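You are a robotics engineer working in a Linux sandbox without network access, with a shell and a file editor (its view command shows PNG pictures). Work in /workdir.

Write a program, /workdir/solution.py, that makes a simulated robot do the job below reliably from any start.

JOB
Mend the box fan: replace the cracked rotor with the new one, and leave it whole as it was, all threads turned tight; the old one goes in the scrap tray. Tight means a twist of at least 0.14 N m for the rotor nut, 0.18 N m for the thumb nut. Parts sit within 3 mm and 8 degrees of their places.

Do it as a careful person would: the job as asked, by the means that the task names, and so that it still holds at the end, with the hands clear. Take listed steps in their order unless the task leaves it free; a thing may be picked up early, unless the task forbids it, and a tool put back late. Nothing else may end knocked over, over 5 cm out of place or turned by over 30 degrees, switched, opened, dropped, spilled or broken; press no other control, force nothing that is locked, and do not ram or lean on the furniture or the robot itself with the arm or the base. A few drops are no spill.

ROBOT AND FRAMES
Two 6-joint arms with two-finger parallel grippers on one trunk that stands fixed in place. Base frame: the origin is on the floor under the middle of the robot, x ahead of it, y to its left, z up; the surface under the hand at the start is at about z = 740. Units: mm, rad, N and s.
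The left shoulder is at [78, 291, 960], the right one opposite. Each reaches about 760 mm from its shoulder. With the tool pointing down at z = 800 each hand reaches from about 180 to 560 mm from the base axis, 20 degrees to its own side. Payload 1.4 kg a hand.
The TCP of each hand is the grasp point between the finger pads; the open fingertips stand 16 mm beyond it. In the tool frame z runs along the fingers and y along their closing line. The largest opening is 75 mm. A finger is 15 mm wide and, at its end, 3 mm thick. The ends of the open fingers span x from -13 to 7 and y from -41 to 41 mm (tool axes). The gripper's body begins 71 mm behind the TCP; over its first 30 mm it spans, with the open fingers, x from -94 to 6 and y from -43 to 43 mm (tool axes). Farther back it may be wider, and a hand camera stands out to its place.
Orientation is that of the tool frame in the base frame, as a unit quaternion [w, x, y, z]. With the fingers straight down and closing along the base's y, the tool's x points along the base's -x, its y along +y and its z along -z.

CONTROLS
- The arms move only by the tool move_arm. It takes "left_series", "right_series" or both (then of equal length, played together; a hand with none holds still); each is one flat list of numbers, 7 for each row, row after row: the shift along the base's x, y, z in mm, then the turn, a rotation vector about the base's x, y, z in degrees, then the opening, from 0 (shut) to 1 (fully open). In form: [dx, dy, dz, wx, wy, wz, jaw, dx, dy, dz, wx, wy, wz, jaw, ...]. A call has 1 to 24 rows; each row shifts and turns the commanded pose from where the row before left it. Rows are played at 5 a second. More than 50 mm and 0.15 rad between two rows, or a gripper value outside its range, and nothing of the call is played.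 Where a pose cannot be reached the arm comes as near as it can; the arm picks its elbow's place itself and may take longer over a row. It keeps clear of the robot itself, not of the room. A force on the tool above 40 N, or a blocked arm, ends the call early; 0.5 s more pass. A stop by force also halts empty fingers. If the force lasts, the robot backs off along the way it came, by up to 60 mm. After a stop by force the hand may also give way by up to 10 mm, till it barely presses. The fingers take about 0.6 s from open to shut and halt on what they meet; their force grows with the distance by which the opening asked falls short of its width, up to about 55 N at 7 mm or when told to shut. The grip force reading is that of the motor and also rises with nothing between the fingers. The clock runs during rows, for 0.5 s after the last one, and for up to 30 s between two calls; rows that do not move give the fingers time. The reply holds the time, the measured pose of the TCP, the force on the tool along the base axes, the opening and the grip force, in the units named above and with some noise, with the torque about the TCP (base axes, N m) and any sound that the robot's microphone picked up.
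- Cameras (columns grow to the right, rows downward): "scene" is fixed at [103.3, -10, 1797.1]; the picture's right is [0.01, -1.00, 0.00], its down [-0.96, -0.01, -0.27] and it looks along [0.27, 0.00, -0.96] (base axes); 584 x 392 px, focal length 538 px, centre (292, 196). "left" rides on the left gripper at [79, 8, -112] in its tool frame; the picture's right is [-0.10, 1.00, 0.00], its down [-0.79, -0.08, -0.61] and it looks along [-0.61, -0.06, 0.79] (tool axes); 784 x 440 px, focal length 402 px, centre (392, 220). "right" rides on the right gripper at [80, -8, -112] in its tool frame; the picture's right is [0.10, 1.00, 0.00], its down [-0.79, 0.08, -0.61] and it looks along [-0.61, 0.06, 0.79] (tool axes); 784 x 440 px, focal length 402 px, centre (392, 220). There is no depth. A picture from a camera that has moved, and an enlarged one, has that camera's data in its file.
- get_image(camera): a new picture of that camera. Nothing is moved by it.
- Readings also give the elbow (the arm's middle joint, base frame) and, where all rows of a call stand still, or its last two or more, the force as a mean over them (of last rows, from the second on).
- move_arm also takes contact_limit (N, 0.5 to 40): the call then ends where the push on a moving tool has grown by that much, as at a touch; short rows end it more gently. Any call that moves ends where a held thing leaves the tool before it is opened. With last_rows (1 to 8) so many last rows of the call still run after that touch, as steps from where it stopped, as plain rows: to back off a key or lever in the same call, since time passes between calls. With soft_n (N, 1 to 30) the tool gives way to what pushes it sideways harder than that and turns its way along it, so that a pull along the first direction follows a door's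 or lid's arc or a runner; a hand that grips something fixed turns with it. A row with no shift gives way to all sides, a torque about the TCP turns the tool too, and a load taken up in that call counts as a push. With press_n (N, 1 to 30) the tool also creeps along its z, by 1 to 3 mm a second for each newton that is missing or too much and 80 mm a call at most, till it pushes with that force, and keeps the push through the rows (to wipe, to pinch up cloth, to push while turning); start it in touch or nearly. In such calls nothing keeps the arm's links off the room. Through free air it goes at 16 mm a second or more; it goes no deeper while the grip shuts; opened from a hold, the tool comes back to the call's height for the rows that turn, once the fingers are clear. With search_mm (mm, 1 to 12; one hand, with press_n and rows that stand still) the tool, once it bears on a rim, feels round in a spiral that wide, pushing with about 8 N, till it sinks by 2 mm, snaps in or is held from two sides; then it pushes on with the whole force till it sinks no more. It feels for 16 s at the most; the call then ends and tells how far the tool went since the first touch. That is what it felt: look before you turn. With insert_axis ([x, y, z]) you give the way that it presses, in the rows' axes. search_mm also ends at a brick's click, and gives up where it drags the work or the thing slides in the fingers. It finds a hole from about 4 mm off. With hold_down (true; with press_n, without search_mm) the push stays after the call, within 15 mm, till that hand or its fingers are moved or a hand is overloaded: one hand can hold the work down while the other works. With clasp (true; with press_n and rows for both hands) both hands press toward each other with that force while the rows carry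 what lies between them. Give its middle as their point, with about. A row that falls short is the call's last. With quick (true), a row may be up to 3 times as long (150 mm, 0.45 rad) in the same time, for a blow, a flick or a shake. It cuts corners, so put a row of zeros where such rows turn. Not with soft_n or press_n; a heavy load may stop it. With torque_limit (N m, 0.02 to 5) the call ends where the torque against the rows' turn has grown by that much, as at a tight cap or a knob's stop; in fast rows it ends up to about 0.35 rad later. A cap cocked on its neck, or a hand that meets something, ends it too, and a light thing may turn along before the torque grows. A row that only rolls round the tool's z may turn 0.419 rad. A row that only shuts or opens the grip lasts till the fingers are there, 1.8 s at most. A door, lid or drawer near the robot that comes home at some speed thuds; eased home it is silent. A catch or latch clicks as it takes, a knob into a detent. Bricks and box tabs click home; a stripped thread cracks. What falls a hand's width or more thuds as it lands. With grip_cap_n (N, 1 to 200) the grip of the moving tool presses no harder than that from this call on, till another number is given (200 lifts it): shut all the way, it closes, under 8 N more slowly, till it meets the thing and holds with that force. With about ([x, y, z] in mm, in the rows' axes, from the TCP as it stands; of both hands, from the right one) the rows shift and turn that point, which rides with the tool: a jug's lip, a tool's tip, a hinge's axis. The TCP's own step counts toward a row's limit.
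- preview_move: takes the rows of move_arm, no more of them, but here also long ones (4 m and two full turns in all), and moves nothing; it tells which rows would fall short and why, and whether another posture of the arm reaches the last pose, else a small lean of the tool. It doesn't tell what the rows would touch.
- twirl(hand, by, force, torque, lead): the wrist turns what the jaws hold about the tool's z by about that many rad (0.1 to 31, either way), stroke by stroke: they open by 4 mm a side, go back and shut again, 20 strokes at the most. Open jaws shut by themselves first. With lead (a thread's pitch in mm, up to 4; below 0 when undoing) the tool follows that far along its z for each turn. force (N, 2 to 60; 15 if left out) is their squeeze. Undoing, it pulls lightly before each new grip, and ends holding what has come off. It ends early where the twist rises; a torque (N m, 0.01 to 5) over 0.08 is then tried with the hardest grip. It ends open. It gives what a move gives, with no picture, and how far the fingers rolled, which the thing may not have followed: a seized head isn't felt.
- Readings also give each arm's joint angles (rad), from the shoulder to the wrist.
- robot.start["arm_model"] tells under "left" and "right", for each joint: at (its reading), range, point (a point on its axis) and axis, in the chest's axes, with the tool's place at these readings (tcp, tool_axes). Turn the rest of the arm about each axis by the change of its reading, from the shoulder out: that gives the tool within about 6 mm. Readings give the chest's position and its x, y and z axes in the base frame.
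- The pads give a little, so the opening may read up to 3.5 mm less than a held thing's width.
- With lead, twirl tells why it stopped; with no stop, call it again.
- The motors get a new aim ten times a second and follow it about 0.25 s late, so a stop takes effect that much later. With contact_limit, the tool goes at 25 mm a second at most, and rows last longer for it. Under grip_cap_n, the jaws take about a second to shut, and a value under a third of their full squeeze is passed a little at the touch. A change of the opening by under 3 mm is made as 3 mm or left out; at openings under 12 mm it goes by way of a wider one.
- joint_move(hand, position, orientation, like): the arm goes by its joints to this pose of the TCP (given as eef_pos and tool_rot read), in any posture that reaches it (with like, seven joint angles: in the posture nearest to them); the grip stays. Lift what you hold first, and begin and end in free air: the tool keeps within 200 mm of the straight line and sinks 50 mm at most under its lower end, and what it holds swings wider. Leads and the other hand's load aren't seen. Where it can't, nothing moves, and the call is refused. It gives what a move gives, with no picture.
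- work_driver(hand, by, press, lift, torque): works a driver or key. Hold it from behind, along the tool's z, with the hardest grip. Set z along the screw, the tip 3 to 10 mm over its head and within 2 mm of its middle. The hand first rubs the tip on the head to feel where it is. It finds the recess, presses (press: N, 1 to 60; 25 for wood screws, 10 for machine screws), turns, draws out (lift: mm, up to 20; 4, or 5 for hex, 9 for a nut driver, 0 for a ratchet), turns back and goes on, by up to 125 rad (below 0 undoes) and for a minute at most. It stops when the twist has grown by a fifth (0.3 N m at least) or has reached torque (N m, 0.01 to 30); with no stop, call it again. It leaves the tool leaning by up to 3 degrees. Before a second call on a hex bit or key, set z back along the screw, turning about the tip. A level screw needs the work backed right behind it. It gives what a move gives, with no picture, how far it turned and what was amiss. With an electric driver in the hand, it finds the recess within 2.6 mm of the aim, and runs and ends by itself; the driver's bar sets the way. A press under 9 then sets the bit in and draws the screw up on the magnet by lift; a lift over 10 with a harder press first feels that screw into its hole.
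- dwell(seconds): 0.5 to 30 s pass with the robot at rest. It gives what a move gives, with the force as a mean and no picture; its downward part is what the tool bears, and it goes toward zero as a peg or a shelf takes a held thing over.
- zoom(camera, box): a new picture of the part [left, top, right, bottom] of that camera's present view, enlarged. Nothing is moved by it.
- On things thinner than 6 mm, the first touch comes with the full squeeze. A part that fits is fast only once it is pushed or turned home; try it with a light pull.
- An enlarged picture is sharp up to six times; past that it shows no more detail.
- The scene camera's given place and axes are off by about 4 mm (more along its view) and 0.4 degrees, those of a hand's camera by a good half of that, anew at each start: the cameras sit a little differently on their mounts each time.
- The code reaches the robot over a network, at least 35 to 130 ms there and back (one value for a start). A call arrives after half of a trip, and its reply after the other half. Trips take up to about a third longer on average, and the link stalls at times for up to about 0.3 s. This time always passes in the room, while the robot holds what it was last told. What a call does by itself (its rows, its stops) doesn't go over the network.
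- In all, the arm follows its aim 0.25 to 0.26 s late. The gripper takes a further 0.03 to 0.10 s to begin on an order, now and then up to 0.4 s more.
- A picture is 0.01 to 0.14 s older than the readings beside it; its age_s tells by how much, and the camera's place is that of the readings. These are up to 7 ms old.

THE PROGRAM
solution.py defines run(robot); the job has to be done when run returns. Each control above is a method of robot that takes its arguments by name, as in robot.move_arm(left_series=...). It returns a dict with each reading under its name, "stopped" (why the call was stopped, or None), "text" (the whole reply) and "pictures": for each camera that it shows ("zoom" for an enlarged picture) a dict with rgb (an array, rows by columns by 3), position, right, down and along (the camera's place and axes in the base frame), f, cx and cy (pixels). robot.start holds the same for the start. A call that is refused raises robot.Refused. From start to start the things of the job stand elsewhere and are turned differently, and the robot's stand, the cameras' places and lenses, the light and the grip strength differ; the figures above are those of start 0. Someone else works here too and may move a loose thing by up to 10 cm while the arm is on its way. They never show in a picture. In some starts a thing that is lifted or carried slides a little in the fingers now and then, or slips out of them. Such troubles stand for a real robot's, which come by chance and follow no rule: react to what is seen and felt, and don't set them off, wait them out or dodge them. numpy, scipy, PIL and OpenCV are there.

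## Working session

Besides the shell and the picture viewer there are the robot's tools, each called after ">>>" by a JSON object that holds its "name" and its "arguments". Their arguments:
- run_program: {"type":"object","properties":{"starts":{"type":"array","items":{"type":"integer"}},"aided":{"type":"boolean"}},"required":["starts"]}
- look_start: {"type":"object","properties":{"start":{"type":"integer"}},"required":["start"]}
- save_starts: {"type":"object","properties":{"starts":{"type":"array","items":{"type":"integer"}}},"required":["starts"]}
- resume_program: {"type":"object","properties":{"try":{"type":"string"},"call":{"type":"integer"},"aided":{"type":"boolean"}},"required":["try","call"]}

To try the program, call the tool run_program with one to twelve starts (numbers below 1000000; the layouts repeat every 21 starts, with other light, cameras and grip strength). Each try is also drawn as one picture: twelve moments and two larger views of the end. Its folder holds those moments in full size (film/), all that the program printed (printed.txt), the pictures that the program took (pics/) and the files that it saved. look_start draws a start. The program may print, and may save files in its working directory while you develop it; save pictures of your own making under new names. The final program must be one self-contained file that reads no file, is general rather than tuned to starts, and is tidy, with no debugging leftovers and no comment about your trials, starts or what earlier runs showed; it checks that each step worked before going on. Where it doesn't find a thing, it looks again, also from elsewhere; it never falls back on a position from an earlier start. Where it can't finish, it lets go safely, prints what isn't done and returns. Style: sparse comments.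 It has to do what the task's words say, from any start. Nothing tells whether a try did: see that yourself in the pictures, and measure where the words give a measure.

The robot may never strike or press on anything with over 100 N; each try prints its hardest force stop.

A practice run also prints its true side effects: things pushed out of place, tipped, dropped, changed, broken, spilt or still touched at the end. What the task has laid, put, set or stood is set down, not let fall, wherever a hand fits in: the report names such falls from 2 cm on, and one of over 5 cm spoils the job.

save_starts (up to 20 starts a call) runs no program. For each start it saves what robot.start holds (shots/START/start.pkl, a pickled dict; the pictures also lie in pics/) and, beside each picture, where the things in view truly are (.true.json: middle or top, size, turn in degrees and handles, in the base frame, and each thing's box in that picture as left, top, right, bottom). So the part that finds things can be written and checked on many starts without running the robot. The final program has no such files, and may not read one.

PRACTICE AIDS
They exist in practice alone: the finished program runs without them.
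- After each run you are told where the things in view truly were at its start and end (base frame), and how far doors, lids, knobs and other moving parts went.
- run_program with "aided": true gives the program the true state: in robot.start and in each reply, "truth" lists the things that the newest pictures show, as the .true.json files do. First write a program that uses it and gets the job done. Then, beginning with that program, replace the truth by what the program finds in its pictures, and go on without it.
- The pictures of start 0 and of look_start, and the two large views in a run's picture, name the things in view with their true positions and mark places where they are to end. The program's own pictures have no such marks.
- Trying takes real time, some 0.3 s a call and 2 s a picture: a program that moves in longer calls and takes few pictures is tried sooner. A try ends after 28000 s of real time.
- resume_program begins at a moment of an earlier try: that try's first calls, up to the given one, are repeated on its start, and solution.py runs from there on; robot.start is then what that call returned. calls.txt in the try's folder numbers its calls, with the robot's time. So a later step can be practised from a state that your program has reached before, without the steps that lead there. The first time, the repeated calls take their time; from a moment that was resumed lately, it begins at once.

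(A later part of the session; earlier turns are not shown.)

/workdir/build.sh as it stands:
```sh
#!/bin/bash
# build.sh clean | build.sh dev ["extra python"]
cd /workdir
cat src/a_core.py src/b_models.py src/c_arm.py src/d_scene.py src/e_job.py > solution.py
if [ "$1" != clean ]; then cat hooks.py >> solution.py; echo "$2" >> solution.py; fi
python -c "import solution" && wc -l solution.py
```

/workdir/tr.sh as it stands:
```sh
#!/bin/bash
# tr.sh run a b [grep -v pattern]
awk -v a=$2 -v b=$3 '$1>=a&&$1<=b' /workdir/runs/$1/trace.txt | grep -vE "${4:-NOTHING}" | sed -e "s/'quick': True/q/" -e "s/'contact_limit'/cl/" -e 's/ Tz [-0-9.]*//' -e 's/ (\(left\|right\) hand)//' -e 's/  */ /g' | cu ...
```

```bash
cd /workdir && W=200 ./tr.sh 028_start23 620 745 | head -190
```

```text
 623 0.0 ==== step 14 put_on thumb nut real 0
 623 0.0 >> put_on thumb nut
 623 0.0 >> search thumb nut
 624 1136.2 mv l 4 [ 62.5 -91.7 81.4 0.1 -0.1 0.1] jaw 49 {q} F [-2.5 1.1 -2. ] gap 48.8 0.1 
 625 1137.2 mv r 2 [-38.2 -6.5 49.8 -1.6 10. -1.4] jaw 58 {q} F [-0.6 0.5 -1.5] gap 57.7 0.1 
 627 1138.3 look r at [ 3.5 -165. 169.8] yaw 6 True 149/149 innov [-0. 0.3 0.8] [ 0.1 -0.1 -0. ]
 627 1138.3 >> examine [ 89.6 -191.1 14. ]
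 628 1140.4 mv r 5 [ 65.6 46.3 -48.1 -10.9 -18.7 -78.5] jaw 58 {q} F [-7.7 -2.6 -0.6] gap 57.7 0.2 
 630 1141.5 look r at [ 68.7 -124.2 122.5] yaw -73 False 0/0 innov [-0.1 0.4 -0.4] [0. 0. 0.1]
 631 1142.8 mv r 3 [-50.2 -56. -2.9 1.1 2. 59.2] jaw 58 {q} F [ 5.4 1.8 -0.3] gap 57.7 0.0 
 633 1143.9 look r at [ 21.5 -177.5 121.7] yaw -14 True 66/70 innov [ 0.4 0. -0. ] [0. 0.1 0.2]
 634 1145.3 mv r 3 [ 10.1 -55.3 -0.3 1.2 1.6 45.1] jaw 58 {q} F [-6.8 1.5 -0.8] gap 57.7 0.1 
 636 1146.3 look r at [ 31.9 -230.7 122.9] yaw 31 True 143/160 innov [ 0.2 -0.2 1. ] [ 0.1 -0.1 -0.2]
 636 1146.3 examine True thumb nut at [ 75. -184.4 12.8] yaw 136.9 tilt 90.0 | est-true [-0.9 -0.2 -0.2] yaw 53.0 tilt 90 head -38
 636 1146.3 >> pick thumb nut right 15 82.2
 637 1158.6 mv r 6 [ 58.6 36.9 -53.6 -7.7 6.2 51.2] jaw 39 {q} F [5.7 0.9 0.5] gap 38.9 0.0 
 639 1159.7 look r at [ 87. -191.5 67.7] yaw 82 True 100/118 99/118 93/117 innov [-0. -0.1 1.3] [ 0.1 -0.1 -0.1]
 639 1159.7 follow True 49/56 49/56 thumb nut at [ 75.1 -184.2 13.2] yaw -34.2 tilt 89.9 | est-true [-1. -0.4 0.2] yaw 53.0 tilt 90
 640 1161.8 mv r 1 [ -0.6 -1. -29.7 -0.1 0. 0.1] jaw 39 F [-2.2 -0.8 2.5] gap 38.9 0.1 
 642 1162.9 look r at [ 86.3 -193.1 37.7] yaw 82 True 41/50 innov [ 0.3 -0.4 0.1] [-0. -0.1 0. ]
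 642 1162.9 follow True 39/48 39/48 thumb nut at [ 75.4 -184.6 13.7] yaw -41.4 tilt 89.9 | est-true [-0.7 -0.7 0.7] yaw 53.0 tilt 90
 643 1164.8 mv r 5 [ -0.1 0.3 -21.5 0. 0.1 -0. ] jaw 39 {cl: 10.0} F [-0.8 0.4 0.3] gap 38.9 0.1 
 645 1165.9 look r at [ 86.1 -193.3 16.6] yaw 82 False 30/34 innov [0.1 0. 0. ] [-0. 0. 0.]
 645 1165.9 follow True 38/38 38/38 thumb nut at [ 75.3 -184.5 13.5] yaw -41.0 tilt 89.8 | est-true [-0.8 -0.6 0.5] yaw 53.0 tilt 90
 646 1167.6 mv r 2 [0. 0. 0. 0. 0. 0.] jaw 16 F [1.2 0.2 1.1] gap 19.2 34.5 
 647 1168.4 mv r 1 [-0.8 0. 25.8 -0.2 0.2 0.1] jaw 16 F [ 4.4 -0.3 -2.6] gap 19.2 34.9 
 649 1169.5 look r at [ 85.5 -193.9 38.7] yaw 82 True 46/52 innov [ 0.4 -0.7 -0.2] [-0. -0. 0.]
 649 1169.5 inspect False 3/36 hold [ 0.1 0. -3.1] [-30.2 -48.7] thumb nut at [ 74.4 -185.3 35.5] yaw -40.8 tilt 89.8 | est-true [-4.7 -6.4 1.5] yaw 84.0 tilt 89
 649 1169.5 >> park right 
 650 1170.8 mv r 2 [-0.8 -0.1 81. 0. -0. -0. ] jaw 16 F [-1.1 0.7 -1.3] gap 19.2 35.4 
 651 1173.9 mv r 12 [-51.7 43.2 -51.9 -1.4 -2.6 -75.5] jaw 16 {'quick': False} F [-2. -0.5 1.7] gap 19.2 34.8 
 653 1175.0 look r at [ 34.8 -153. 72.1] yaw 7 True 106/116 innov [0.1 0.4 0.5] [ 0. -0.1 -0.1]
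 653 1175.0 inspect False 4/35 hold [ 0.1 0. -3.1] [-30.2 -48.7] thumb nut at [ 40.2 -140.1 69. ] yaw 24.8 tilt 90.1 | est-true [-6.6 2.7 -0. ] yaw 9.0 tilt 90
 653 1175.0 >> set_down right [ 485. -247.5 740. ] 7.0
 654 1176.1 mv r 1 [ 0.8 0.4 -43.7 -0.2 -0. -0. ] jaw 16 F [-1.6 0.4 1.5] gap 19.2 34.7 
 656 1177.3 look r at [ 37. -153.3 28.8] yaw 7 True 86/102 innov [0.3 0. 0.4] [ 0. -0.1 0. ]
 656 1177.3 inspect False 5/35 hold [ 0.1 -0. -3.1] [-30.2 -48.7] thumb nut at [ 42.5 -140.4 25.6] yaw -61.0 tilt 89.7 | est-true [-6.4 2.3 0.6] yaw 9.0 tilt 89
 657 1179.6 mv r 8 [ -1. 0.5 -22.9 0.1 0. -0.1] jaw 16 {cl: 10.0} F [-3.8 -0.7 1.5] gap 19.2 35.2 ["stopped in row 7: the force on the tool changed by as much as was asked; the commanded pose now lies
 658 1180.9 mv r 4 [ 0.4 -0.2 -10.5 0. 0. -0. ] jaw 16 {cl: 10.0} F [1.1 0.2 1.7] gap 19.2 34.6 ["stopped in row 3: the force on the tool changed by as much as was asked; the commanded pose now lies o
 659 1182.1 mv r 2 [0. 0. 0. 0. 0. 0.] jaw 42 F [0. 0.5 1.2] gap 42.5 0.0 
 659 1182.1 let go thumb nut [ 41.1 -139.6 0.6]
 659 1182.1 >> search thumb nut
 659 1182.1 >> examine [ 41.1 -139.6 10.6]
 660 1183.4 mv r 3 [ -0.4 -0.1 106.1 -0. 0. -0. ] jaw 42 F [ 0. 0.8 -1.9] gap 42.5 0.0 
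 661 1184.6 mv r 3 [-39.4 68.7 -0.2 -4.3 -11.4 -57.9] jaw 42 {q} F [-2.4 -1.5 -0.1] gap 42.5 0.0 
 663 1185.7 look r at [ -6.3 -85.1 120.4] yaw -51 True 66/70 innov [-1.2 1.4 -0.8] [-0. 0.2 0.1]
 664 1187.3 mv r 4 [-17.7 -89.3 -1.2 1.3 2.6 74.5] jaw 42 {q} F [-5. 0.2 -0.7] gap 42.5 0.2 
 666 1188.3 look r at [ -21.6 -169.8 121.2] yaw 23 True 188/200 innov [ 0.3 -0.2 0.8] [-0. -0.1 -0.1]
 667 1190.0 mv r 4 [ 80.4 -39.7 2.8 1.5 2.2 75.8] jaw 42 {q} F [-8.9 0.9 -0.5] gap 42.5 0.1 
 669 1191.1 look r at [ 55.9 -206.7 124.4] yaw -261 True 93/106 innov [2.4 0.7 1.6] [ 0.1 -0.4 0.1]
 669 1191.1 examine True thumb nut at [ 42.3 -142.5 13.1] yaw -80.7 tilt 89.9 | est-true [-1.1 -0.4 0.1] yaw 8.0 tilt 90 head -83
 669 1191.1 >> pick thumb nut right 32 97.3
 670 1201.4 mv r 5 [-10.3 49.5 -59.6 6.7 1.4 -1.6] jaw 48 {q} F [1.2 0.1 1. ] gap 48.5 0.2 
 672 1202.4 look r at [ 45.7 -158.9 66.8] yaw -263 True 78/101 78/101 75/101 innov [ 0.6 -1.7 0.1] [-0.1 -0.2 -0.1]
 672 1202.4 follow True 62/66 61/66 thumb nut at [ 42.7 -142.7 13.5] yaw -78.4 tilt 89.9 | est-true [-0.9 -0.6 0.5] yaw 8.0 tilt 90
 673 1204.2 mv r 1 [ -0.7 1.7 -28.3 0.2 0.2 -0. ] jaw 48 F [1.4 0.2 2.3] gap 48.5 0.0 
 675 1205.3 look r at [ 46.7 -159.8 40.2] yaw -263 True 58/91 58/91 48/82 innov [ 1.2 -2.4 2.5] [-1.4 -0.1 -0.2]
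 675 1205.3 follow True 57/63 55/63 thumb nut at [ 43.8 -144.4 15.3] yaw -81.9 tilt 89.8 | est-true [ 0.3 -2.3 2.3] yaw 8.0 tilt 90
 676 1206.8 mv r 1 [-0.7 1.1 -0.7 1.5 0.1 0.1] jaw 48 F [-3.1 1.2 0.5] gap 48.5 0.0 
 677 1208.4 mv r 5 [ 0.1 0. -21.9 -0. -0. -0. ] jaw 48 {cl: 10.0} F [-1.2 0.6 1.3] gap 48.5 0.0 
 679 1209.5 look r at [ 45.2 -157.5 17.8] yaw -263 False 47/87 47/87 32/82 innov [-0.2 -0.3 -0.5] [-0. 0. 0.]
 679 1209.5 follow True 44/61 43/61 thumb nut at [ 43.6 -143.6 15. ] yaw -84.6 tilt 89.8 | est-true [-0. -1.5 2. ] yaw 8.0 tilt 90
 680 1212.0 mv r 2 [0. 0. 0. 0. 0. 0.] jaw 16 F [-0.9 0.4 0.8] gap 24.1 44.3 
 681 1212.8 mv r 1 [-0.5 0.7 25.3 0.1 0. -0.2] jaw 16 F [-4.3 0.6 -0.9] gap 24.1 44.6 
 683 1213.8 look r at [ 44.4 -157.1 40.8] yaw -263 False 54/74 53/74 41/73 innov [ 0.2 -0.2 1. ] [ 0. -0.2 -0. ]
 683 1213.8 inspect False 17/33 hold [-0.1 0. -2.8] [-57.3 0.9] thumb nut at [ 42.5 -143.4 38. ] yaw -89.1 tilt 89.8 | est-true [-0.1 -1.2 2. ] yaw 9.0 tilt 90
 683 1213.8 >> park right 
 684 1216.2 mv r 2 [-0.4 0.3 79.7 0. -0. -0. ] jaw 16 F [ 0.6 -0.6 -1.8] gap 24.1 44.2 
 685 1219.2 mv r 12 [-159. 19.4 -47.1 -67. -22.2 18.7] jaw 16 {'quick': False} F [-0.8 -1.7 2.1] gap 24.1 44.3 
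 687 1220.3 look r at [-118.7 -143.7 69. ] yaw -246 True 51/54 51/54 46/55 innov [-3.7 -2.1 -2.6] [0.3 0.2 0.2]
 687 1220.3 inspect True 27/33 hold [-2.3 0.1 -0.3] [-19.8 0.8] thumb nut at [-119.7 -141.3 55.6] yaw -64.2 tilt 20.2 | est-true [-1.3 -1.5 3. ] yaw 59.0 tilt 20
 687 1220.3 >> set_down right [ 335. -232.5 740. ] 113.8
 688 1221.4 mv r 1 [ 3.7 1.5 -41.4 -0.4 -0.3 -0.2] jaw 16 F [-2.5 -1.1 1.7] gap 24.1 44.8 
 690 1222.5 look r at [-115.3 -142.4 27.9] yaw -246 False 33/34 33/34 22/34 innov [-0.1 -0.1 -0. ] [0. 0. 0.1]
 690 1222.5 inspect True 29/33 hold [-2.2 0.1 0.3] [-19.4 0.9] thumb nut at [-116.3 -140.1 15. ] yaw -64.1 tilt 19.8 | est-true [-1.9 -1.2 4.4] yaw 59.0 tilt 20
 691 1224.7 mv r 8 [ 0.6 -0.3 -22.5 -0.3 -0.1 -0.2] jaw 16 {cl: 10.0} F [-0.6 2.7 -0.2] gap 24.1 45.2 ["stopped in row 7: the force on the tool changed by as much as was asked; the commanded pose now 
 692 1226.0 mv r 5 [ 0. 0.6 -14. 1.1 0.3 -0.3] jaw 16 {cl: 10.0} F [ 0. -0.4 -0.1] gap 24.1 44.6 ["stopped in row 3: the force on the tool changed by as much as was asked; the commanded pose now lies 
 693 1227.1 mv r 2 [0. 0. 0. 0. 0. 0.] jaw 42 F [-0.4 0.3 -1.2] gap 41.8 0.2 
 693 1227.1 let go thumb nut [-116. -142.5 4.3]
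 693 1227.1 >> search thumb nut
 693 1227.1 >> examine [-116. -142.5 14.3]
 694 1228.6 mv r 3 [ 0. 0.9 103. 1.1 0.4 -0.4] jaw 42 F [-2. -2.3 -0.7] gap 41.8 0.0 
 695 1231.3 mv r 10 [ -23. 67. -2.5 11.1 -39. -188.7] jaw 42 {q} F [-2.6 -2.7 -0.5] gap 41.8 0.0 
 697 1232.3 look r at [-135.7 -69.6 119.4] yaw -77 True 74/85 74/85 73/86 innov [-0.9 3.5 -1.7] [0.1 0.7 0. ]
 698 1234.6 mv r 7 [ -31.5 -128.9 0.4 3. 3.7 119.8] jaw 42 {q} F [ 2.1 1. -1.2] gap 41.8 0.1 
 700 1235.7 look r at [-162.7 -192.1 123.5] yaw 43 True 109/128 innov [ 1.3 -0.6 2.2] [ 0.3 -0.5 0.1]
 701 1237.1 mv r 3 [ 51.9 -20.2 -0.2 0.7 1. 45.6] jaw 42 {q} F [-3.2 1. -0.3] gap 41.8 0.1 
 703 1238.2 look r at [-114.5 -210.2 123.2] yaw 88 True 134/154 innov [0.9 0.5 1.3] [ 0.2 -0.4 -0.3]
 703 1238.2 examine True thumb nut at [-114.5 -140.3 0.6] yaw 1.9 tilt 0.0 | est-true [-0.5 0.7 0.6] yaw 60.0 tilt 0 head -136
 703 1238.2 >> pick thumb nut right 15 14.2
 704 1249.9 mv r 7 [ -2.4 73.5 -57.9 -10.5 3.7 -74.4] jaw 48 {q} F [0.3 0.7 2.8] gap 47.7 0.0 
 706 1250.9 look r at [-115.5 -141.3 63.9] yaw 14 True 120/135 innov [-1.4 -0.7 -1.3] [0.1 0.4 0.4]
 706 1250.9 follow True 51/64 52/64 thumb nut at [-116.2 -140.4 0.9] yaw 1.9 tilt 0.0 | est-true [-2.2 0.6 0.9] yaw 60.0 tilt 0
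 707 1251.9 mv r 1 [ -0.7 1.1 -27.3 -0.1 -0.4 -0.2] jaw 48 F [-0.3 -0.2 1. ] gap 47.7 0.1 
 709 1253.0 look r at [-116.5 -141.6 37.6] yaw 15 True 74/83 innov [-0.7 -0.8 -0.4] [0. 0.1 0. ]
 709 1253.0 follow True 57/68 57/68 thumb nut at [-116.2 -140.4 1.3] yaw 1.9 tilt 0.0 | est-true [-2.2 0.6 1.3] yaw 60.0 tilt 0
 710 1254.1 mv r 1 [ 0.1 1.1 -0.2 -0.2 0. -0.3] jaw 48 F [-1.8 -0.8 0.1] gap 47.7 0.0 
 711 1255.7 mv r 5 [ 0.1 0. -22.1 0. -0. -0. ] jaw 48 {cl: 10.0} F [-2.8 -1.3 1.5] gap 47.7 0.1 
 713 1256.8 look r at [-115.2 -140.9 13.6] yaw 14 True 44/46 innov [ 0.1 -0.8 -0.2] [ 0. 0.1 -0. ]
 713 1256.8 follow True 58/70 58/70 thumb nut at [-116.4 -140.4 1.5] yaw 1.9 tilt 0.0 | est-true [-2.4 0.6 1.5] yaw 60.0 tilt 0
 714 1257.9 mv r 1 [-1. 0.5 1.4 -0.1 -0.1 0. ] jaw 48 F [ 2.3 0.6 -2.2] gap 47.7 0.0 
 715 1258.7 mv r 1 [-0.5 0.3 0.4 0.1 0.1 -0.1] jaw 48 F [ 1.5 0.2 -1.1] gap 47.7 0.0 
 716 1259.5 mv r 1 [-0.1 -0.6 -0. 0. 0.1 0.2] jaw 48 F [ 0.9 0.6 -1. ] gap 47.7 0.0 
 717 1260.3 mv r 1 [0.4 0.3 0.1 0. 0.1 0.1] jaw 48 F [ 0.3 0.5 -1.6] gap 47.7 0.1 
 718 1261.7 mv r 2 [0. 0. 0. 0. 0. 0.] jaw 20 F [-0.5 -0.5 0. ] gap 24.1 41.6 
 719 1262.5 mv r 1 [-0.5 -0.2 25.7 -0.2 -0. 0. ] jaw 20 F [ 3.2 0.8 -2.9] gap 24.1 41.1 
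 721 1263.6 look r at [-117.6 -141.1 40.7] yaw 14 True 87/96 innov [-0.6 0.7 -0.1] [0. 0.1 0.2]
 721 1263.6 inspect True 34/34 hold [0.6 0. 0.1] [-0.4 -0.1] thumb nut at [-117. -140.9 26.8] yaw 1.9 tilt 0.4 | est-true [-2. 0.1 0.8] yaw 60.0 tilt 0
 721 1263.6 >> insert right
 722 1264.8 mv r 2 [-1.2 -1.2 81.4 -0. 0.1 -0. ] jaw 20 F [-0.9 0.5 -3.2] gap 24.1 40.8 
 723 1267.5 mv r 10 [176.4 82.6 0.7 1.1 2.2 79. ] jaw 20 {'quick': False} F [-9.3 -3.1 -0.9] gap 24.1 40.7 
 725 1268.6 look r at [ 55.5 -59.9 123.1] yaw -267 True 122/143 innov [-1.4 -1.3 -0.4] [-0. 0.3 -0.4]
 725 1268.6 inspect True 34/34 hold [0.5 0. 0.1] [-0. 0.1] thumb nut at [ 55.4 -59.3 109.1] yaw 80.3 tilt 0.1 | est-true [-0.6 -0.3 1.1] yaw 139.0 tilt 0
 726 1269.6 mv r 1 [ 1.7 1.9 -29.3 -0.1 -0.1 0.4] jaw 20 F [-8.4 -4. -0.4] gap 24.1 40.5 
 728 1270.7 look r at [ 56.8 -58.1 94.2] yaw -267 True 134/144 innov [-0. -0. -0.3] [0. 0. 0.1]
 728 1270.7 inspect True 34/34 hold [ 0.5 -0. 0.2] [ 0. -0.4] thumb nut at [ 56.7 -57.7 80.4] yaw 80.6 tilt 0.4 | est-true [-0.2 -0.7 1.4] yaw 139.0 tilt 1
 729 1271.7 mv r 1 [ 0. 0.6 -1. 0. -0.3 0.2] jaw 20 F [4.1 1.6 0.2] gap 24.1 40.9 
 730 1272.5 mv r 1 [ 0.2 -0. 1.2 0. -0.1 -0. ] jaw 20 F [ 0. 0.5 -1. ] gap 24.1 40.7 
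 731 1273.2 mv r 1 [ 0.1 0. 1. 0. -0.1 -0. ] jaw 20 F [ 1.5 0.6 -0.9] gap 24.1 41.0 
 733 1274.3 look r at [ 57.4 -57.3 93.1] yaw -267 True 130/145 innov [-0.1 0. -0.2] [0. 0.1 0. ]
 733 1274.3 inspect True 34/34 hold [0.3 0. 0.2] [-0.1 0.1] thumb nut at [ 57.4 -56.9 79.3] yaw 80.9 tilt 0.2 | est-true [-0.7 -0.9 1.3] yaw 139.0 tilt 1
 734 1276.2 mv r 4 [ 0.1 0.2 -11.9 -0.1 -0.1 -0. ] jaw 20 {cl: 10.0} F [-0.2 -0.5 -1.6] gap 24.1 41.0 ["stopped in row 4: the force on the tool changed by as much as was asked; the commanded pose now 
 735 1277.8 mv r 2 [ 0.2 0.2 -5.3 0.1 0.1 -0.1] jaw 20 {cl: 10.0} F [-3.2 -1.7 -0.5] gap 24.1 40.7 ["stopped in row 2: the force on the tool changed by as much as was asked; the commanded pose now lie
 736 1278.9 mv r 1 [-0.4 0.1 -3.1 0.1 0. -0. ] jaw 20 {cl: 10.0} F [-4. -1.8 -0.5] gap 24.1 40.5 ["stopped in row 1: the force on the tool changed by as much as was asked; the commanded pose now lies 
 738 1280.1 look r at [ 57.5 -57.6 83.7] yaw -267 True 129/143 innov [ 0.1 0.1 -0.1] [ 0.2 -0.1 0. ]
 738 1280.1 inspect True 34/34 hold [0.4 0.1 0.3] [-0.2 0.2] thumb nut at [ 57.4 -57.2 69.9] yaw 80.8 tilt 0.3 | est-true [-0.6 -1.2 0.9] yaw 139.0 tilt 0
 739 1281.9 mv r 2 [0. 0. 0. 0. 0. 0.] jaw 35 F [ 1. -0.6 0. ] gap 35.1 0.0 
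 739 1281.9 let go thumb nut [ 57. -57. 69.]
 739 1281.9 >> tighten thumb nut
 740 1285.1 mv r 1 [-1.2 0.3 38.3 0.8 0.4 -0.2] jaw 35 {q} F [-2.9 -0.5 -2.8] gap 35.1 0.0 
 742 1286.1 look r at [ 56.3 -54.5 120. ] yaw -267 True 120/147 120/147 120/155 innov [-0.9 1.6 -0.1] [0. 0. 0.1]
 743 1287.9 mv r 1 [ 1.1 -2. -18. -0.2 -0. -0.2] jaw 35 {q} F [7. 1.7 0.7] gap 35.1 0.0 
 744 1290.4 mv r 9 [ -0.8 7.1 0.2 -1.6 -5. -176.9] jaw 35 {q} F [4.6 2.2 0.6] gap 35.1 0.0 
```

```bash
cd /workdir && ./build.sh dev
```

```text
1782 solution.py
```

>>> {"name": "run_program", "arguments": {"starts": [25,32,33,54,30,2,6,7,13,14,16,17], "aided": true}}

```text
start 25: the program ran to its end; ended at 1504 s after 968 calls; force stops 0; side effects: none; picture: runs/029_start25/film.png
truly, at the start (base frame, mm): new rotor middle [509.0, 155.0, 751.0], turned 42.0 degrees; wire guard middle [458.0, -40.0, 807.0], turned -90.0 degrees; rotor nut middle [458.0, -40.0, 792.0], turned -90.0 degrees; thumb nut middle [401.0, 17.0, 813.0], turned -90.0 degrees; thumb nut middle [515.0, 17.0, 813.0], turned -90.0 degrees; thumb nut middle [401.0, -97.0, 813.0], turned -90.0 degrees; thumb nut middle [515.0, -97.0, 813.0], turned -90.0 degrees; cracked rotor middle [458.0, -40.0, 773.0], turned -90.0 degrees; scrap tray top [518.0, -340.0, 744.0], turned -90.0 degrees; box fan case middle [458.0, -40.0, 781.0], turned -90.0 degrees; scrap tray middle [518.0, -340.0, 757.0], turned -90.0 degrees
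truly, at the end (base frame, mm): new rotor middle [457.0, -41.0, 773.0], turned 22.0 degrees; wire guard middle [457.0, -40.0, 807.0], turned -90.0 degrees; rotor nut middle [458.0, -40.0, 792.0], turned -82.0 degrees; thumb nut middle [400.0, 16.0, 813.0], turned -109.0 degrees; thumb nut middle [514.0, 17.0, 813.0], turned -135.0 degrees; thumb nut middle [401.0, -98.0, 813.0], turned -109.0 degrees; thumb nut middle [515.0, -97.0, 813.0], turned 151.0 degrees; cracked rotor middle [518.0, -339.0, 755.0], turned -128.0 degrees; scrap tray top [518.0, -340.0, 744.0], turned -90.0 degrees; scrap tray middle [518.0, -340.0, 757.0], turned -90.0 degrees; box fan case middle [458.0, -40.0, 781.0], turned -90.0 degrees
  [call 385, t 671, step 7] Trouble: the scrap tray is not where it was
  [call 395, t 680, step 7] Trouble: the scrap tray is not where it was
  [call 917, t 1396, step 14] Trouble: the fingers did not get round a thumb nut
The fan is mended.
calls 968 t 1504.2 real 1512

start 32: the program ran to its end; ended at 1460 s after 960 calls; force stops 0; side effects: none; picture: runs/029_start32/film.png
truly, at the start (base frame, mm): new rotor middle [610.0, 287.0, 751.0], turned -78.0 degrees; wire guard middle [458.0, 10.0, 807.0], turned -90.0 degrees; rotor nut middle [458.0, 10.0, 792.0], turned -90.0 degrees; thumb nut middle [401.0, 67.0, 813.0], turned -90.0 degrees; thumb nut middle [515.0, 67.0, 813.0], turned -90.0 degrees; thumb nut middle [401.0, -47.0, 813.0], turned -90.0 degrees; thumb nut middle [515.0, -47.0, 813.0], turned -90.0 degrees; cracked rotor middle [458.0, 10.0, 773.0], turned -90.0 degrees; scrap tray top [518.0, -290.0, 744.0], turned -90.0 degrees; box fan case middle [458.0, 10.0, 781.0], turned -90.0 degrees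; scrap tray middle [518.0, -290.0, 757.0], turned -90.0 degrees
truly, at the end (base frame, mm): new rotor middle [458.0, 9.0, 773.0], turned -113.0 degrees; wire guard middle [457.0, 9.0, 807.0], turned -90.0 degrees; rotor nut middle [458.0, 10.0, 792.0], turned -78.0 degrees; thumb nut middle [401.0, 67.0, 813.0], turned -106.0 degrees; thumb nut middle [515.0, 66.0, 813.0], turned 8.0 degrees; thumb nut middle [401.0, -47.0, 813.0], turned -104.0 degrees; thumb nut middle [515.0, -48.0, 813.0], turned 99.0 degrees; cracked rotor middle [520.0, -290.0, 755.0], turned -123.0 degrees; scrap tray top [518.0, -290.0, 744.0], turned -90.0 degrees; scrap tray middle [518.0, -290.0, 757.0], turned -90.0 degrees; box fan case middle [458.0, 10.0, 781.0], turned -90.0 degrees
  [call 899, t 1342, step 14] Trouble: the fingers did not get round a thumb nut
The fan is mended.
calls 960 t 1459.9 real 1436

start 33: the program ran to its end; ended at 1184 s after 705 calls; force stops 0; side effects: none; picture: runs/029_start33/film.png
truly, at the start (base frame, mm): new rotor middle [367.0, 334.0, 751.0], turned 116.0 degrees; wire guard middle [358.0, 110.0, 807.0], turned -90.0 degrees; rotor nut middle [358.0, 110.0, 792.0], turned -90.0 degrees; thumb nut middle [301.0, 167.0, 813.0], turned -90.0 degrees; thumb nut middle [415.0, 167.0, 813.0], turned -90.0 degrees; thumb nut middle [301.0, 53.0, 813.0], turned -90.0 degrees; thumb nut middle [415.0, 53.0, 813.0], turned -90.0 degrees; cracked rotor middle [358.0, 110.0, 773.0], turned -90.0 degrees; scrap tray top [418.0, -190.0, 744.0], turned -90.0 degrees; box fan case middle [358.0, 110.0, 781.0], turned -90.0 degrees; scrap tray middle [418.0, -190.0, 757.0], turned -90.0 degrees; box fan leaflet middle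 [662.0, 3.0, 873.0], turned -89.0 degrees
truly, at the end (base frame, mm): new rotor middle [358.0, 110.0, 773.0], turned 71.0 degrees; wire guard middle [358.0, 110.0, 807.0], turned -90.0 degrees; rotor nut middle [358.0, 110.0, 792.0], turned -82.0 degrees; thumb nut middle [319.0, 247.0, 750.0], turned -28.0 degrees; thumb nut middle [414.0, 168.0, 813.0], turned -114.0 degrees; thumb nut middle [301.0, 53.0, 813.0], turned -159.0 degrees; thumb nut middle [363.0, -28.0, 750.0], turned -127.0 degrees; cracked rotor middle [417.0, -191.0, 755.0], turned -125.0 degrees; scrap tray top [418.0, -190.0, 744.0], turned -90.0 degrees; scrap tray middle [418.0, -190.0, 757.0], turned -90.0 degrees; box fan case middle [358.0, 110.0, 781.0], turned -90.0 degrees
  [call 387, t 697, step 8] Trouble: the new rotor is not where it was
  [call 681, t 1158, step 13] Trouble: the thumb nut is out of reach
  [call 686, t 1163, step 13] Trouble: the thumb nut is out of reach
  [call 690, t 1168, step 13] Trouble: the thumb nut is out of reach
  [call 694, t 1172, step 13] Trouble: the thumb nut is out of reach
  [call 698, t 1176, step 13] Trouble: the thumb nut is out of reach
  [call 701, t 1179, step 13] Trouble: the thumb nut is out of reach
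Not done: fit a thumb nut; fit a thumb nut
calls 705 t 1184.3 real 1174

start 54: the program ran to its end; ended at 964 s after 611 calls; force stops 0; side effects: none; picture: runs/029_start54/film.png
truly, at the start (base frame, mm): new rotor middle [367.0, 334.0, 751.0], turned 116.0 degrees; wire guard middle [358.0, 110.0, 807.0], turned -90.0 degrees; rotor nut middle [358.0, 110.0, 792.0], turned -90.0 degrees; thumb nut middle [301.0, 167.0, 813.0], turned -90.0 degrees; thumb nut middle [415.0, 167.0, 813.0], turned -90.0 degrees; thumb nut middle [301.0, 53.0, 813.0], turned -90.0 degrees; thumb nut middle [415.0, 53.0, 813.0], turned -90.0 degrees; cracked rotor middle [358.0, 110.0, 773.0], turned -90.0 degrees; scrap tray top [418.0, -190.0, 744.0], turned -90.0 degrees; box fan case middle [358.0, 110.0, 781.0], turned -90.0 degrees; scrap tray middle [418.0, -190.0, 757.0], turned -90.0 degrees; box fan leaflet middle [662.0, 3.0, 873.0], turned -89.0 degrees
truly, at the end (base frame, mm): new rotor middle [358.0, 110.0, 773.0], turned 78.0 degrees; wire guard middle [525.0, 328.0, 747.0], turned -43.0 degrees; rotor nut middle [358.0, 110.0, 792.0], turned -78.0 degrees; thumb nut middle [331.0, -40.0, 750.0], turned -46.0 degrees; thumb nut middle [438.0, 246.0, 750.0], turned 10.0 degrees; thumb nut middle [388.0, -26.0, 750.0], turned -112.0 degrees; thumb nut middle [410.0, 442.0, 750.0], turned -96.0 degrees; cracked rotor middle [420.0, -191.0, 755.0], turned -126.0 degrees; scrap tray top [418.0, -190.0, 744.0], turned -90.0 degrees; scrap tray middle [418.0, -190.0, 757.0], turned -90.0 degrees; box fan case middle [358.0, 110.0, 781.0], turned -90.0 degrees
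  [call 139, t 258, step 2] Trouble: the thumb nut is still fast
  [call 548, t 904, step 10] Trouble: the fan is not where it was
  [call 558, t 913, step 10] Trouble: the fan is not where it was
  [call 568, t 922, step 10] Trouble: the fan is not where it was
  [call 578, t 931, step 10] Trouble: the fan is not where it was
  [call 587, t 939, step 10] Trouble: the fan is not where it was
  [call 596, t 947, step 10] Trouble: the fan is not where it was
Not done: fit a guard; fit a thumb nut; fit a thumb nut; fit a thumb nut; fit a thumb nut
calls 611 t 964.5 real 972

start 30: the program ran to its end; ended at 1377 s after 814 calls; force stops 0; side effects: none; picture: runs/029_start30/film.png
truly, at the start (base frame, mm): new rotor middle [394.0, 146.0, 751.0], turned 110.0 degrees; wire guard middle [358.0, -40.0, 807.0], turned -90.0 degrees; rotor nut middle [358.0, -40.0, 792.0], turned -90.0 degrees; thumb nut middle [301.0, 17.0, 813.0], turned -90.0 degrees; thumb nut middle [415.0, 17.0, 813.0], turned -90.0 degrees; thumb nut middle [301.0, -97.0, 813.0], turned -90.0 degrees; thumb nut middle [415.0, -97.0, 813.0], turned -90.0 degrees; cracked rotor middle [358.0, -40.0, 773.0], turned -90.0 degrees; scrap tray top [418.0, -340.0, 744.0], turned -90.0 degrees; box fan case middle [358.0, -40.0, 781.0], turned -90.0 degrees; scrap tray middle [418.0, -340.0, 757.0], turned -90.0 degrees; box fan leaflet middle [675.0, -164.0, 873.0], turned -96.0 degrees
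truly, at the end (base frame, mm): new rotor middle [358.0, -40.0, 773.0], turned 87.0 degrees; wire guard middle [357.0, -39.0, 807.0], turned -90.0 degrees; rotor nut middle [358.0, -40.0, 792.0], turned -83.0 degrees; thumb nut middle [301.0, 17.0, 813.0], turned -113.0 degrees; thumb nut middle [415.0, 16.0, 813.0], turned -110.0 degrees; thumb nut middle [300.0, -97.0, 813.0], turned -110.0 degrees; thumb nut middle [414.0, -98.0, 813.0], turned -107.0 degrees; cracked rotor middle [418.0, -341.0, 755.0], turned -135.0 degrees; scrap tray top [418.0, -340.0, 744.0], turned -90.0 degrees; scrap tray middle [418.0, -340.0, 757.0], turned -90.0 degrees; box fan case middle [358.0, -40.0, 781.0], turned -90.0 degrees; box fan leaflet middle [675.0, -164.0, 873.0], turned -96.0 degrees
The fan is mended.
calls 814 t 1377.1 real 1401

start 2: the program ran to its end; ended at 1544 s after 942 calls; force stops 0; side effects: none; picture: runs/029_start2/film.png
truly, at the start (base frame, mm): new rotor middle [368.0, 110.0, 751.0], turned -25.0 degrees; wire guard middle [458.0, -90.0, 807.0], turned -90.0 degrees; rotor nut middle [458.0, -90.0, 792.0], turned -90.0 degrees; thumb nut middle [401.0, -33.0, 813.0], turned -90.0 degrees; thumb nut middle [515.0, -33.0, 813.0], turned -90.0 degrees; thumb nut middle [401.0, -147.0, 813.0], turned -90.0 degrees; thumb nut middle [515.0, -147.0, 813.0], turned -90.0 degrees; cracked rotor middle [458.0, -90.0, 773.0], turned -90.0 degrees; scrap tray top [518.0, -390.0, 744.0], turned -90.0 degrees; box fan case middle [458.0, -90.0, 781.0], turned -90.0 degrees; scrap tray middle [518.0, -390.0, 757.0], turned -90.0 degrees
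truly, at the end (base frame, mm): new rotor middle [458.0, -90.0, 773.0], turned -38.0 degrees; wire guard middle [458.0, -91.0, 807.0], turned -90.0 degrees; rotor nut middle [458.0, -90.0, 792.0], turned -118.0 degrees; thumb nut middle [401.0, -33.0, 813.0], turned -104.0 degrees; thumb nut middle [515.0, -34.0, 813.0], turned -125.0 degrees; thumb nut middle [401.0, -147.0, 813.0], turned -109.0 degrees; thumb nut middle [515.0, -148.0, 813.0], turned -149.0 degrees; cracked rotor middle [520.0, -389.0, 755.0], turned -128.0 degrees; scrap tray top [518.0, -390.0, 744.0], turned -90.0 degrees; scrap tray middle [518.0, -390.0, 757.0], turned -90.0 degrees; box fan case middle [458.0, -90.0, 781.0], turned -90.0 degrees
  [call 383, t 687, step 7] Trouble: the scrap tray is not where it was
  [call 404, t 707, step 7] Trouble: the scrap tray is not where it was
  [call 484, t 793, step 9] Trouble: the rotor nut is not where it was
The fan is mended.
calls 942 t 1544.4 real 1525

start 6: the program ran to its end; ended at 1397 s after 837 calls; force stops 0; side effects: none; picture: runs/029_start6/film.png
truly, at the start (base frame, mm): new rotor middle [302.0, 187.0, 751.0], turned 84.0 degrees; wire guard middle [358.0, -40.0, 807.0], turned -90.0 degrees; rotor nut middle [358.0, -40.0, 792.0], turned -90.0 degrees; thumb nut middle [301.0, 17.0, 813.0], turned -90.0 degrees; thumb nut middle [415.0, 17.0, 813.0], turned -90.0 degrees; thumb nut middle [301.0, -97.0, 813.0], turned -90.0 degrees; thumb nut middle [415.0, -97.0, 813.0], turned -90.0 degrees; cracked rotor middle [358.0, -40.0, 773.0], turned -90.0 degrees; scrap tray top [418.0, -340.0, 744.0], turned -90.0 degrees; box fan case middle [358.0, -40.0, 781.0], turned -90.0 degrees; scrap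 tray middle [418.0, -340.0, 757.0], turned -90.0 degrees; box fan leaflet middle [623.0, 3.0, 873.0], turned -92.0 degrees
truly, at the end (base frame, mm): new rotor middle [357.0, -41.0, 773.0], turned 59.0 degrees; wire guard middle [358.0, -40.0, 807.0], turned -90.0 degrees; rotor nut middle [358.0, -41.0, 792.0], turned -79.0 degrees; thumb nut middle [300.0, 16.0, 813.0], turned -108.0 degrees; thumb nut middle [414.0, 17.0, 813.0], turned -112.0 degrees; thumb nut middle [301.0, -98.0, 813.0], turned -107.0 degrees; thumb nut middle [415.0, -97.0, 813.0], turned -109.0 degrees; cracked rotor middle [418.0, -342.0, 755.0], turned -137.0 degrees; scrap tray top [418.0, -340.0, 744.0], turned -90.0 degrees; scrap tray middle [418.0, -340.0, 757.0], turned -90.0 degrees; box fan case middle [358.0, -41.0, 781.0], turned -90.0 degrees
The fan is mended.
calls 837 t 1397.0 real 1358

start 7: the program ran to its end; ended at 1446 s after 912 calls; force stops 0; side effects: none; picture: runs/029_start7/film.png
truly, at the start (base frame, mm): new rotor middle [327.0, 175.0, 751.0], turned 84.0 degrees; wire guard middle [458.0, 10.0, 807.0], turned -90.0 degrees; rotor nut middle [458.0, 10.0, 792.0], turned -90.0 degrees; thumb nut middle [401.0, 67.0, 813.0], turned -90.0 degrees; thumb nut middle [515.0, 67.0, 813.0], turned -90.0 degrees; thumb nut middle [401.0, -47.0, 813.0], turned -90.0 degrees; thumb nut middle [515.0, -47.0, 813.0], turned -90.0 degrees; cracked rotor middle [458.0, 10.0, 773.0], turned -90.0 degrees; scrap tray top [518.0, -290.0, 744.0], turned -90.0 degrees; box fan case middle [458.0, 10.0, 781.0], turned -90.0 degrees; scrap tray middle [518.0, -290.0, 757.0], turned -90.0 degrees; box fan leaflet middle [717.0, 123.0,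 873.0], turned -103.0 degrees
truly, at the end (base frame, mm): new rotor middle [458.0, 10.0, 773.0], turned 109.0 degrees; wire guard middle [457.0, 10.0, 807.0], turned -90.0 degrees; rotor nut middle [458.0, 10.0, 792.0], turned 46.0 degrees; thumb nut middle [401.0, 67.0, 813.0], turned -117.0 degrees; thumb nut middle [515.0, 66.0, 813.0], turned 177.0 degrees; thumb nut middle [400.0, -47.0, 813.0], turned -107.0 degrees; thumb nut middle [514.0, -48.0, 813.0], turned 150.0 degrees; cracked rotor middle [520.0, -291.0, 755.0], turned -127.0 degrees; scrap tray top [518.0, -290.0, 744.0], turned -90.0 degrees; scrap tray middle [518.0, -290.0, 757.0], turned -90.0 degrees; box fan case middle [458.0, 10.0, 781.0], turned -91.0 degrees
  [call 543, t 879, step 10] Trouble: the fan is not where it was
The fan is mended.
calls 912 t 1446.0 real 1491

start 13: the program ran to its end; ended at 1445 s after 853 calls; force stops 0; side effects: none; picture: runs/029_start13/film.png
truly, at the start (base frame, mm): new rotor middle [364.0, 128.0, 751.0], turned 141.0 degrees; wire guard middle [358.0, -40.0, 807.0], turned -90.0 degrees; rotor nut middle [358.0, -40.0, 792.0], turned -90.0 degrees; thumb nut middle [301.0, 17.0, 813.0], turned -90.0 degrees; thumb nut middle [415.0, 17.0, 813.0], turned -90.0 degrees; thumb nut middle [301.0, -97.0, 813.0], turned -90.0 degrees; thumb nut middle [415.0, -97.0, 813.0], turned -90.0 degrees; cracked rotor middle [358.0, -40.0, 773.0], turned -90.0 degrees; scrap tray top [418.0, -340.0, 744.0], turned -90.0 degrees; box fan case middle [358.0, -40.0, 781.0], turned -90.0 degrees; scrap tray middle [418.0, -340.0, 757.0], turned -90.0 degrees; box fan leaflet middle [584.0, 11.0, 873.0], turned -86.0 degrees
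truly, at the end (base frame, mm): new rotor middle [358.0, -41.0, 773.0], turned 121.0 degrees; wire guard middle [359.0, -41.0, 807.0], turned -90.0 degrees; rotor nut middle [358.0, -40.0, 792.0], turned -93.0 degrees; thumb nut middle [300.0, 16.0, 813.0], turned -109.0 degrees; thumb nut middle [414.0, 17.0, 813.0], turned -112.0 degrees; thumb nut middle [301.0, -98.0, 813.0], turned -109.0 degrees; thumb nut middle [415.0, -97.0, 813.0], turned -111.0 degrees; cracked rotor middle [419.0, -342.0, 755.0], turned -139.0 degrees; scrap tray top [418.0, -340.0, 744.0], turned -90.0 degrees; scrap tray middle [418.0, -340.0, 757.0], turned -90.0 degrees; box fan case middle [358.0, -40.0, 781.0], turned -90.0 degrees
The fan is mended.
calls 853 t 1445.2 real 1438

start 14: the program ran to its end; ended at 62 s after 86 calls; force stops 0; side effects: none; picture: runs/029_start14/film.png
truly, at the start (base frame, mm): new rotor middle [323.0, 263.0, 751.0], turned -16.0 degrees; wire guard middle [408.0, 60.0, 807.0], turned -90.0 degrees; rotor nut middle [408.0, 60.0, 792.0], turned -90.0 degrees; thumb nut middle [351.0, 117.0, 813.0], turned -90.0 degrees; thumb nut middle [465.0, 117.0, 813.0], turned -90.0 degrees; thumb nut middle [351.0, 3.0, 813.0], turned -90.0 degrees; thumb nut middle [465.0, 3.0, 813.0], turned -90.0 degrees; cracked rotor middle [408.0, 60.0, 773.0], turned -90.0 degrees; scrap tray top [468.0, -240.0, 744.0], turned -90.0 degrees; box fan case middle [408.0, 60.0, 781.0], turned -90.0 degrees; scrap tray middle [468.0, -240.0, 757.0], turned -90.0 degrees; box fan leaflet middle [677.0, 78.0, 873.0], turned -89.0 degrees
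truly, at the end (base frame, mm): new rotor middle [323.0, 263.0, 751.0], turned -16.0 degrees; wire guard middle [408.0, 60.0, 807.0], turned -90.0 degrees; rotor nut middle [408.0, 60.0, 792.0], turned -90.0 degrees; thumb nut middle [351.0, 117.0, 813.0], turned -90.0 degrees; thumb nut middle [465.0, 117.0, 813.0], turned -90.0 degrees; thumb nut middle [351.0, 3.0, 813.0], turned -90.0 degrees; thumb nut middle [465.0, 3.0, 813.0], turned -90.0 degrees; cracked rotor middle [408.0, 60.0, 773.0], turned -90.0 degrees; scrap tray top [468.0, -240.0, 744.0], turned -90.0 degrees; scrap tray middle [468.0, -240.0, 757.0], turned -90.0 degrees; box fan case middle [408.0, 60.0, 781.0], turned -90.0 degrees
  [call 12, t 9, step 0] Trouble: a pose is out of reach
  [call 26, t 19, step 0] Trouble: a pose is out of reach
  [call 40, t 29, step 0] Trouble: a pose is out of reach
  [call 54, t 38, step 0] Trouble: a pose is out of reach
  [call 68, t 48, step 0] Trouble: a pose is out of reach
  [call 82, t 58, step 0] Trouble: a pose is out of reach
Not done: look over the table; take off a thumb nut; take off a thumb nut; take off a thumb nut; take off a thumb nut; take off a guard; take off a rotor nut; lay the cracked rotor in the scrap tray; fit a new rotor; fit a rotor nut; fit a guard; fit a thumb nut; fit a thumb nut; fit a thumb nut; fit a thumb nut
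calls 86 t 61.7 real 60

start 16: the program ran to its end; ended at 1403 s after 892 calls; force stops 0; side effects: none; picture: runs/029_start16/film.png
truly, at the start (base frame, mm): new rotor middle [350.0, 169.0, 751.0], turned -150.0 degrees; wire guard middle [358.0, -40.0, 807.0], turned -90.0 degrees; rotor nut middle [358.0, -40.0, 792.0], turned -90.0 degrees; thumb nut middle [301.0, 17.0, 813.0], turned -90.0 degrees; thumb nut middle [415.0, 17.0, 813.0], turned -90.0 degrees; thumb nut middle [301.0, -97.0, 813.0], turned -90.0 degrees; thumb nut middle [415.0, -97.0, 813.0], turned -90.0 degrees; cracked rotor middle [358.0, -40.0, 773.0], turned -90.0 degrees; scrap tray top [418.0, -340.0, 744.0], turned -90.0 degrees; box fan case middle [358.0, -40.0, 781.0], turned -90.0 degrees; scrap tray middle [418.0, -340.0, 757.0], turned -90.0 degrees; box fan leaflet middle [646.0, 35.0, 873.0], turned -90.0 degrees
truly, at the end (base frame, mm): new rotor middle [358.0, -40.0, 773.0], turned -176.0 degrees; wire guard middle [358.0, -40.0, 807.0], turned -91.0 degrees; rotor nut middle [358.0, -40.0, 792.0], turned -62.0 degrees; thumb nut middle [301.0, 18.0, 813.0], turned -105.0 degrees; thumb nut middle [415.0, 16.0, 813.0], turned -103.0 degrees; thumb nut middle [300.0, -96.0, 813.0], turned -109.0 degrees; thumb nut middle [414.0, -98.0, 813.0], turned -111.0 degrees; cracked rotor middle [418.0, -339.0, 755.0], turned -135.0 degrees; scrap tray top [418.0, -340.0, 744.0], turned -90.0 degrees; scrap tray middle [418.0, -340.0, 757.0], turned -90.0 degrees; box fan case middle [358.0, -40.0, 781.0], turned -91.0 degrees
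  [call 434, t 707, step 9] Trouble: the rotor nut is not where it was
The fan is mended.
calls 892 t 1402.8 real 1383

start 17: the program ran to its end; ended at 1410 s after 885 calls; force stops 0; side effects: none; picture: runs/029_start17/film.png
truly, at the start (base frame, mm): new rotor middle [503.0, 279.0, 751.0], turned 80.0 degrees; wire guard middle [408.0, 110.0, 807.0], turned -90.0 degrees; rotor nut middle [408.0, 110.0, 792.0], turned -90.0 degrees; thumb nut middle [351.0, 167.0, 813.0], turned -90.0 degrees; thumb nut middle [465.0, 167.0, 813.0], turned -90.0 degrees; thumb nut middle [351.0, 53.0, 813.0], turned -90.0 degrees; thumb nut middle [465.0, 53.0, 813.0], turned -90.0 degrees; cracked rotor middle [408.0, 110.0, 773.0], turned -90.0 degrees; scrap tray top [468.0, -190.0, 744.0], turned -90.0 degrees; box fan case middle [408.0, 110.0, 781.0], turned -90.0 degrees; scrap tray middle [468.0, -190.0, 757.0], turned -90.0 degrees; box fan leaflet middle [710.0, 83.0, 873.0], turned -92.0 degrees
truly, at the end (base frame, mm): new rotor middle [407.0, 110.0, 773.0], turned 52.0 degrees; wire guard middle [408.0, 110.0, 807.0], turned -90.0 degrees; rotor nut middle [408.0, 110.0, 792.0], turned -80.0 degrees; thumb nut middle [351.0, 167.0, 813.0], turned -113.0 degrees; thumb nut middle [465.0, 167.0, 813.0], turned -109.0 degrees; thumb nut middle [350.0, 53.0, 813.0], turned 170.0 degrees; thumb nut middle [464.0, 53.0, 813.0], turned 166.0 degrees; cracked rotor middle [468.0, -190.0, 755.0], turned -122.0 degrees; scrap tray top [468.0, -190.0, 744.0], turned -90.0 degrees; box fan case middle [408.0, 110.0, 781.0], turned -90.0 degrees; scrap tray middle [468.0, -190.0, 757.0], turned -90.0 degrees
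  [call 243, t 454, step 4] Trouble: the thumb nut is still fast
The fan is mended.
calls 885 t 1409.8 real 1388
```

```bash
cd /workdir; W=400 ./tr.sh 029_start14 0 27
```

```text
 0 0.0 ==== step 0 prepare None real 0
 0 0.0 >> prepare 
 8 4.9 look l at [-82.4 156.7 233.3] yaw -0 True 80/233 213/247 213/247 innov [ 0.1 -0.2 1.4] [-2. -5.1 -0. ]
 10 6.2 look r at [ -93.6 -184.8 232.8] yaw 1 True 80/181 135/147 134/147 innov [-3.7 3. 1.8] [-1.3 2.2 0.8]
 11 8.0 mv r 5 [ 16. -224.4 39.1 -0.4 -17.2 -0.9] jaw 75 {q} F [ 1. 0.8 -2.2] gap 75.0 0.0 
 12 9.2 mv l 3 [ 18.4 -100. -29.6 3.4 12.3 -14.7] jaw 75 {q} F [-3.3 1. -1. ] gap 75.0 0.1 ['left hand out of reach, approached as far as the arm can: row 3 (row 3: joint 4 at its end (1 is at the shoulder); short by 11.0 mm and 0.035 rad)']
 12 9.2 !! TROUBLE a pose is out of reach
 12 9.2 >> recover
 13 10.0 mv l 1 [0. 0. 0. 0. 0. 0.] jaw 75 F [-1.8 1.4 0.8] gap 75.0 0.1 
 14 10.8 mv r 1 [0. 0. 0. 0. 0. 0.] jaw 75 F [ 0.9 0. -0.7] gap 75.0 0.0 
 14 10.8 >> prepare 
 22 16.1 look l at [-70.6 63.9 200.9] yaw -14 True 173/201 innov [ 0.4 1. -2. ] [0. 0.2 0. ]
 24 17.4 look r at [ -72.8 -400.5 270. ] yaw 1 True 79/83 innov [0.1 2.1 0.5] [0. 0.1 0.4]
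 25 18.3 mv r 1 [ 0.5 -2.9 -0. -0.1 -0.2 -0.5] jaw 75 {q} F [-1. 0.4 -0.6] gap 75.0 0.1 
 26 19.1 mv l 1 [ 2.7 -12.5 -1. 0.5 1.1 -1.3] jaw 75 {q} F [-2.2 1. -0.7] gap 75.0 0.1 ['left hand out of reach, approached as far as the arm can: row 1 (row 1: joint 4 at its end (1 is at the shoulder); short by 10.0 mm and 0.017 rad)']
 26 19.1 !! TROUBLE a pose is out of reach
 26 19.1 >> recover
 27 19.8 mv l 1 [0. 0. 0. 0. 0. 0.] jaw 75 F [-2.7 2. -0.8] gap 75.0 0.0 
```

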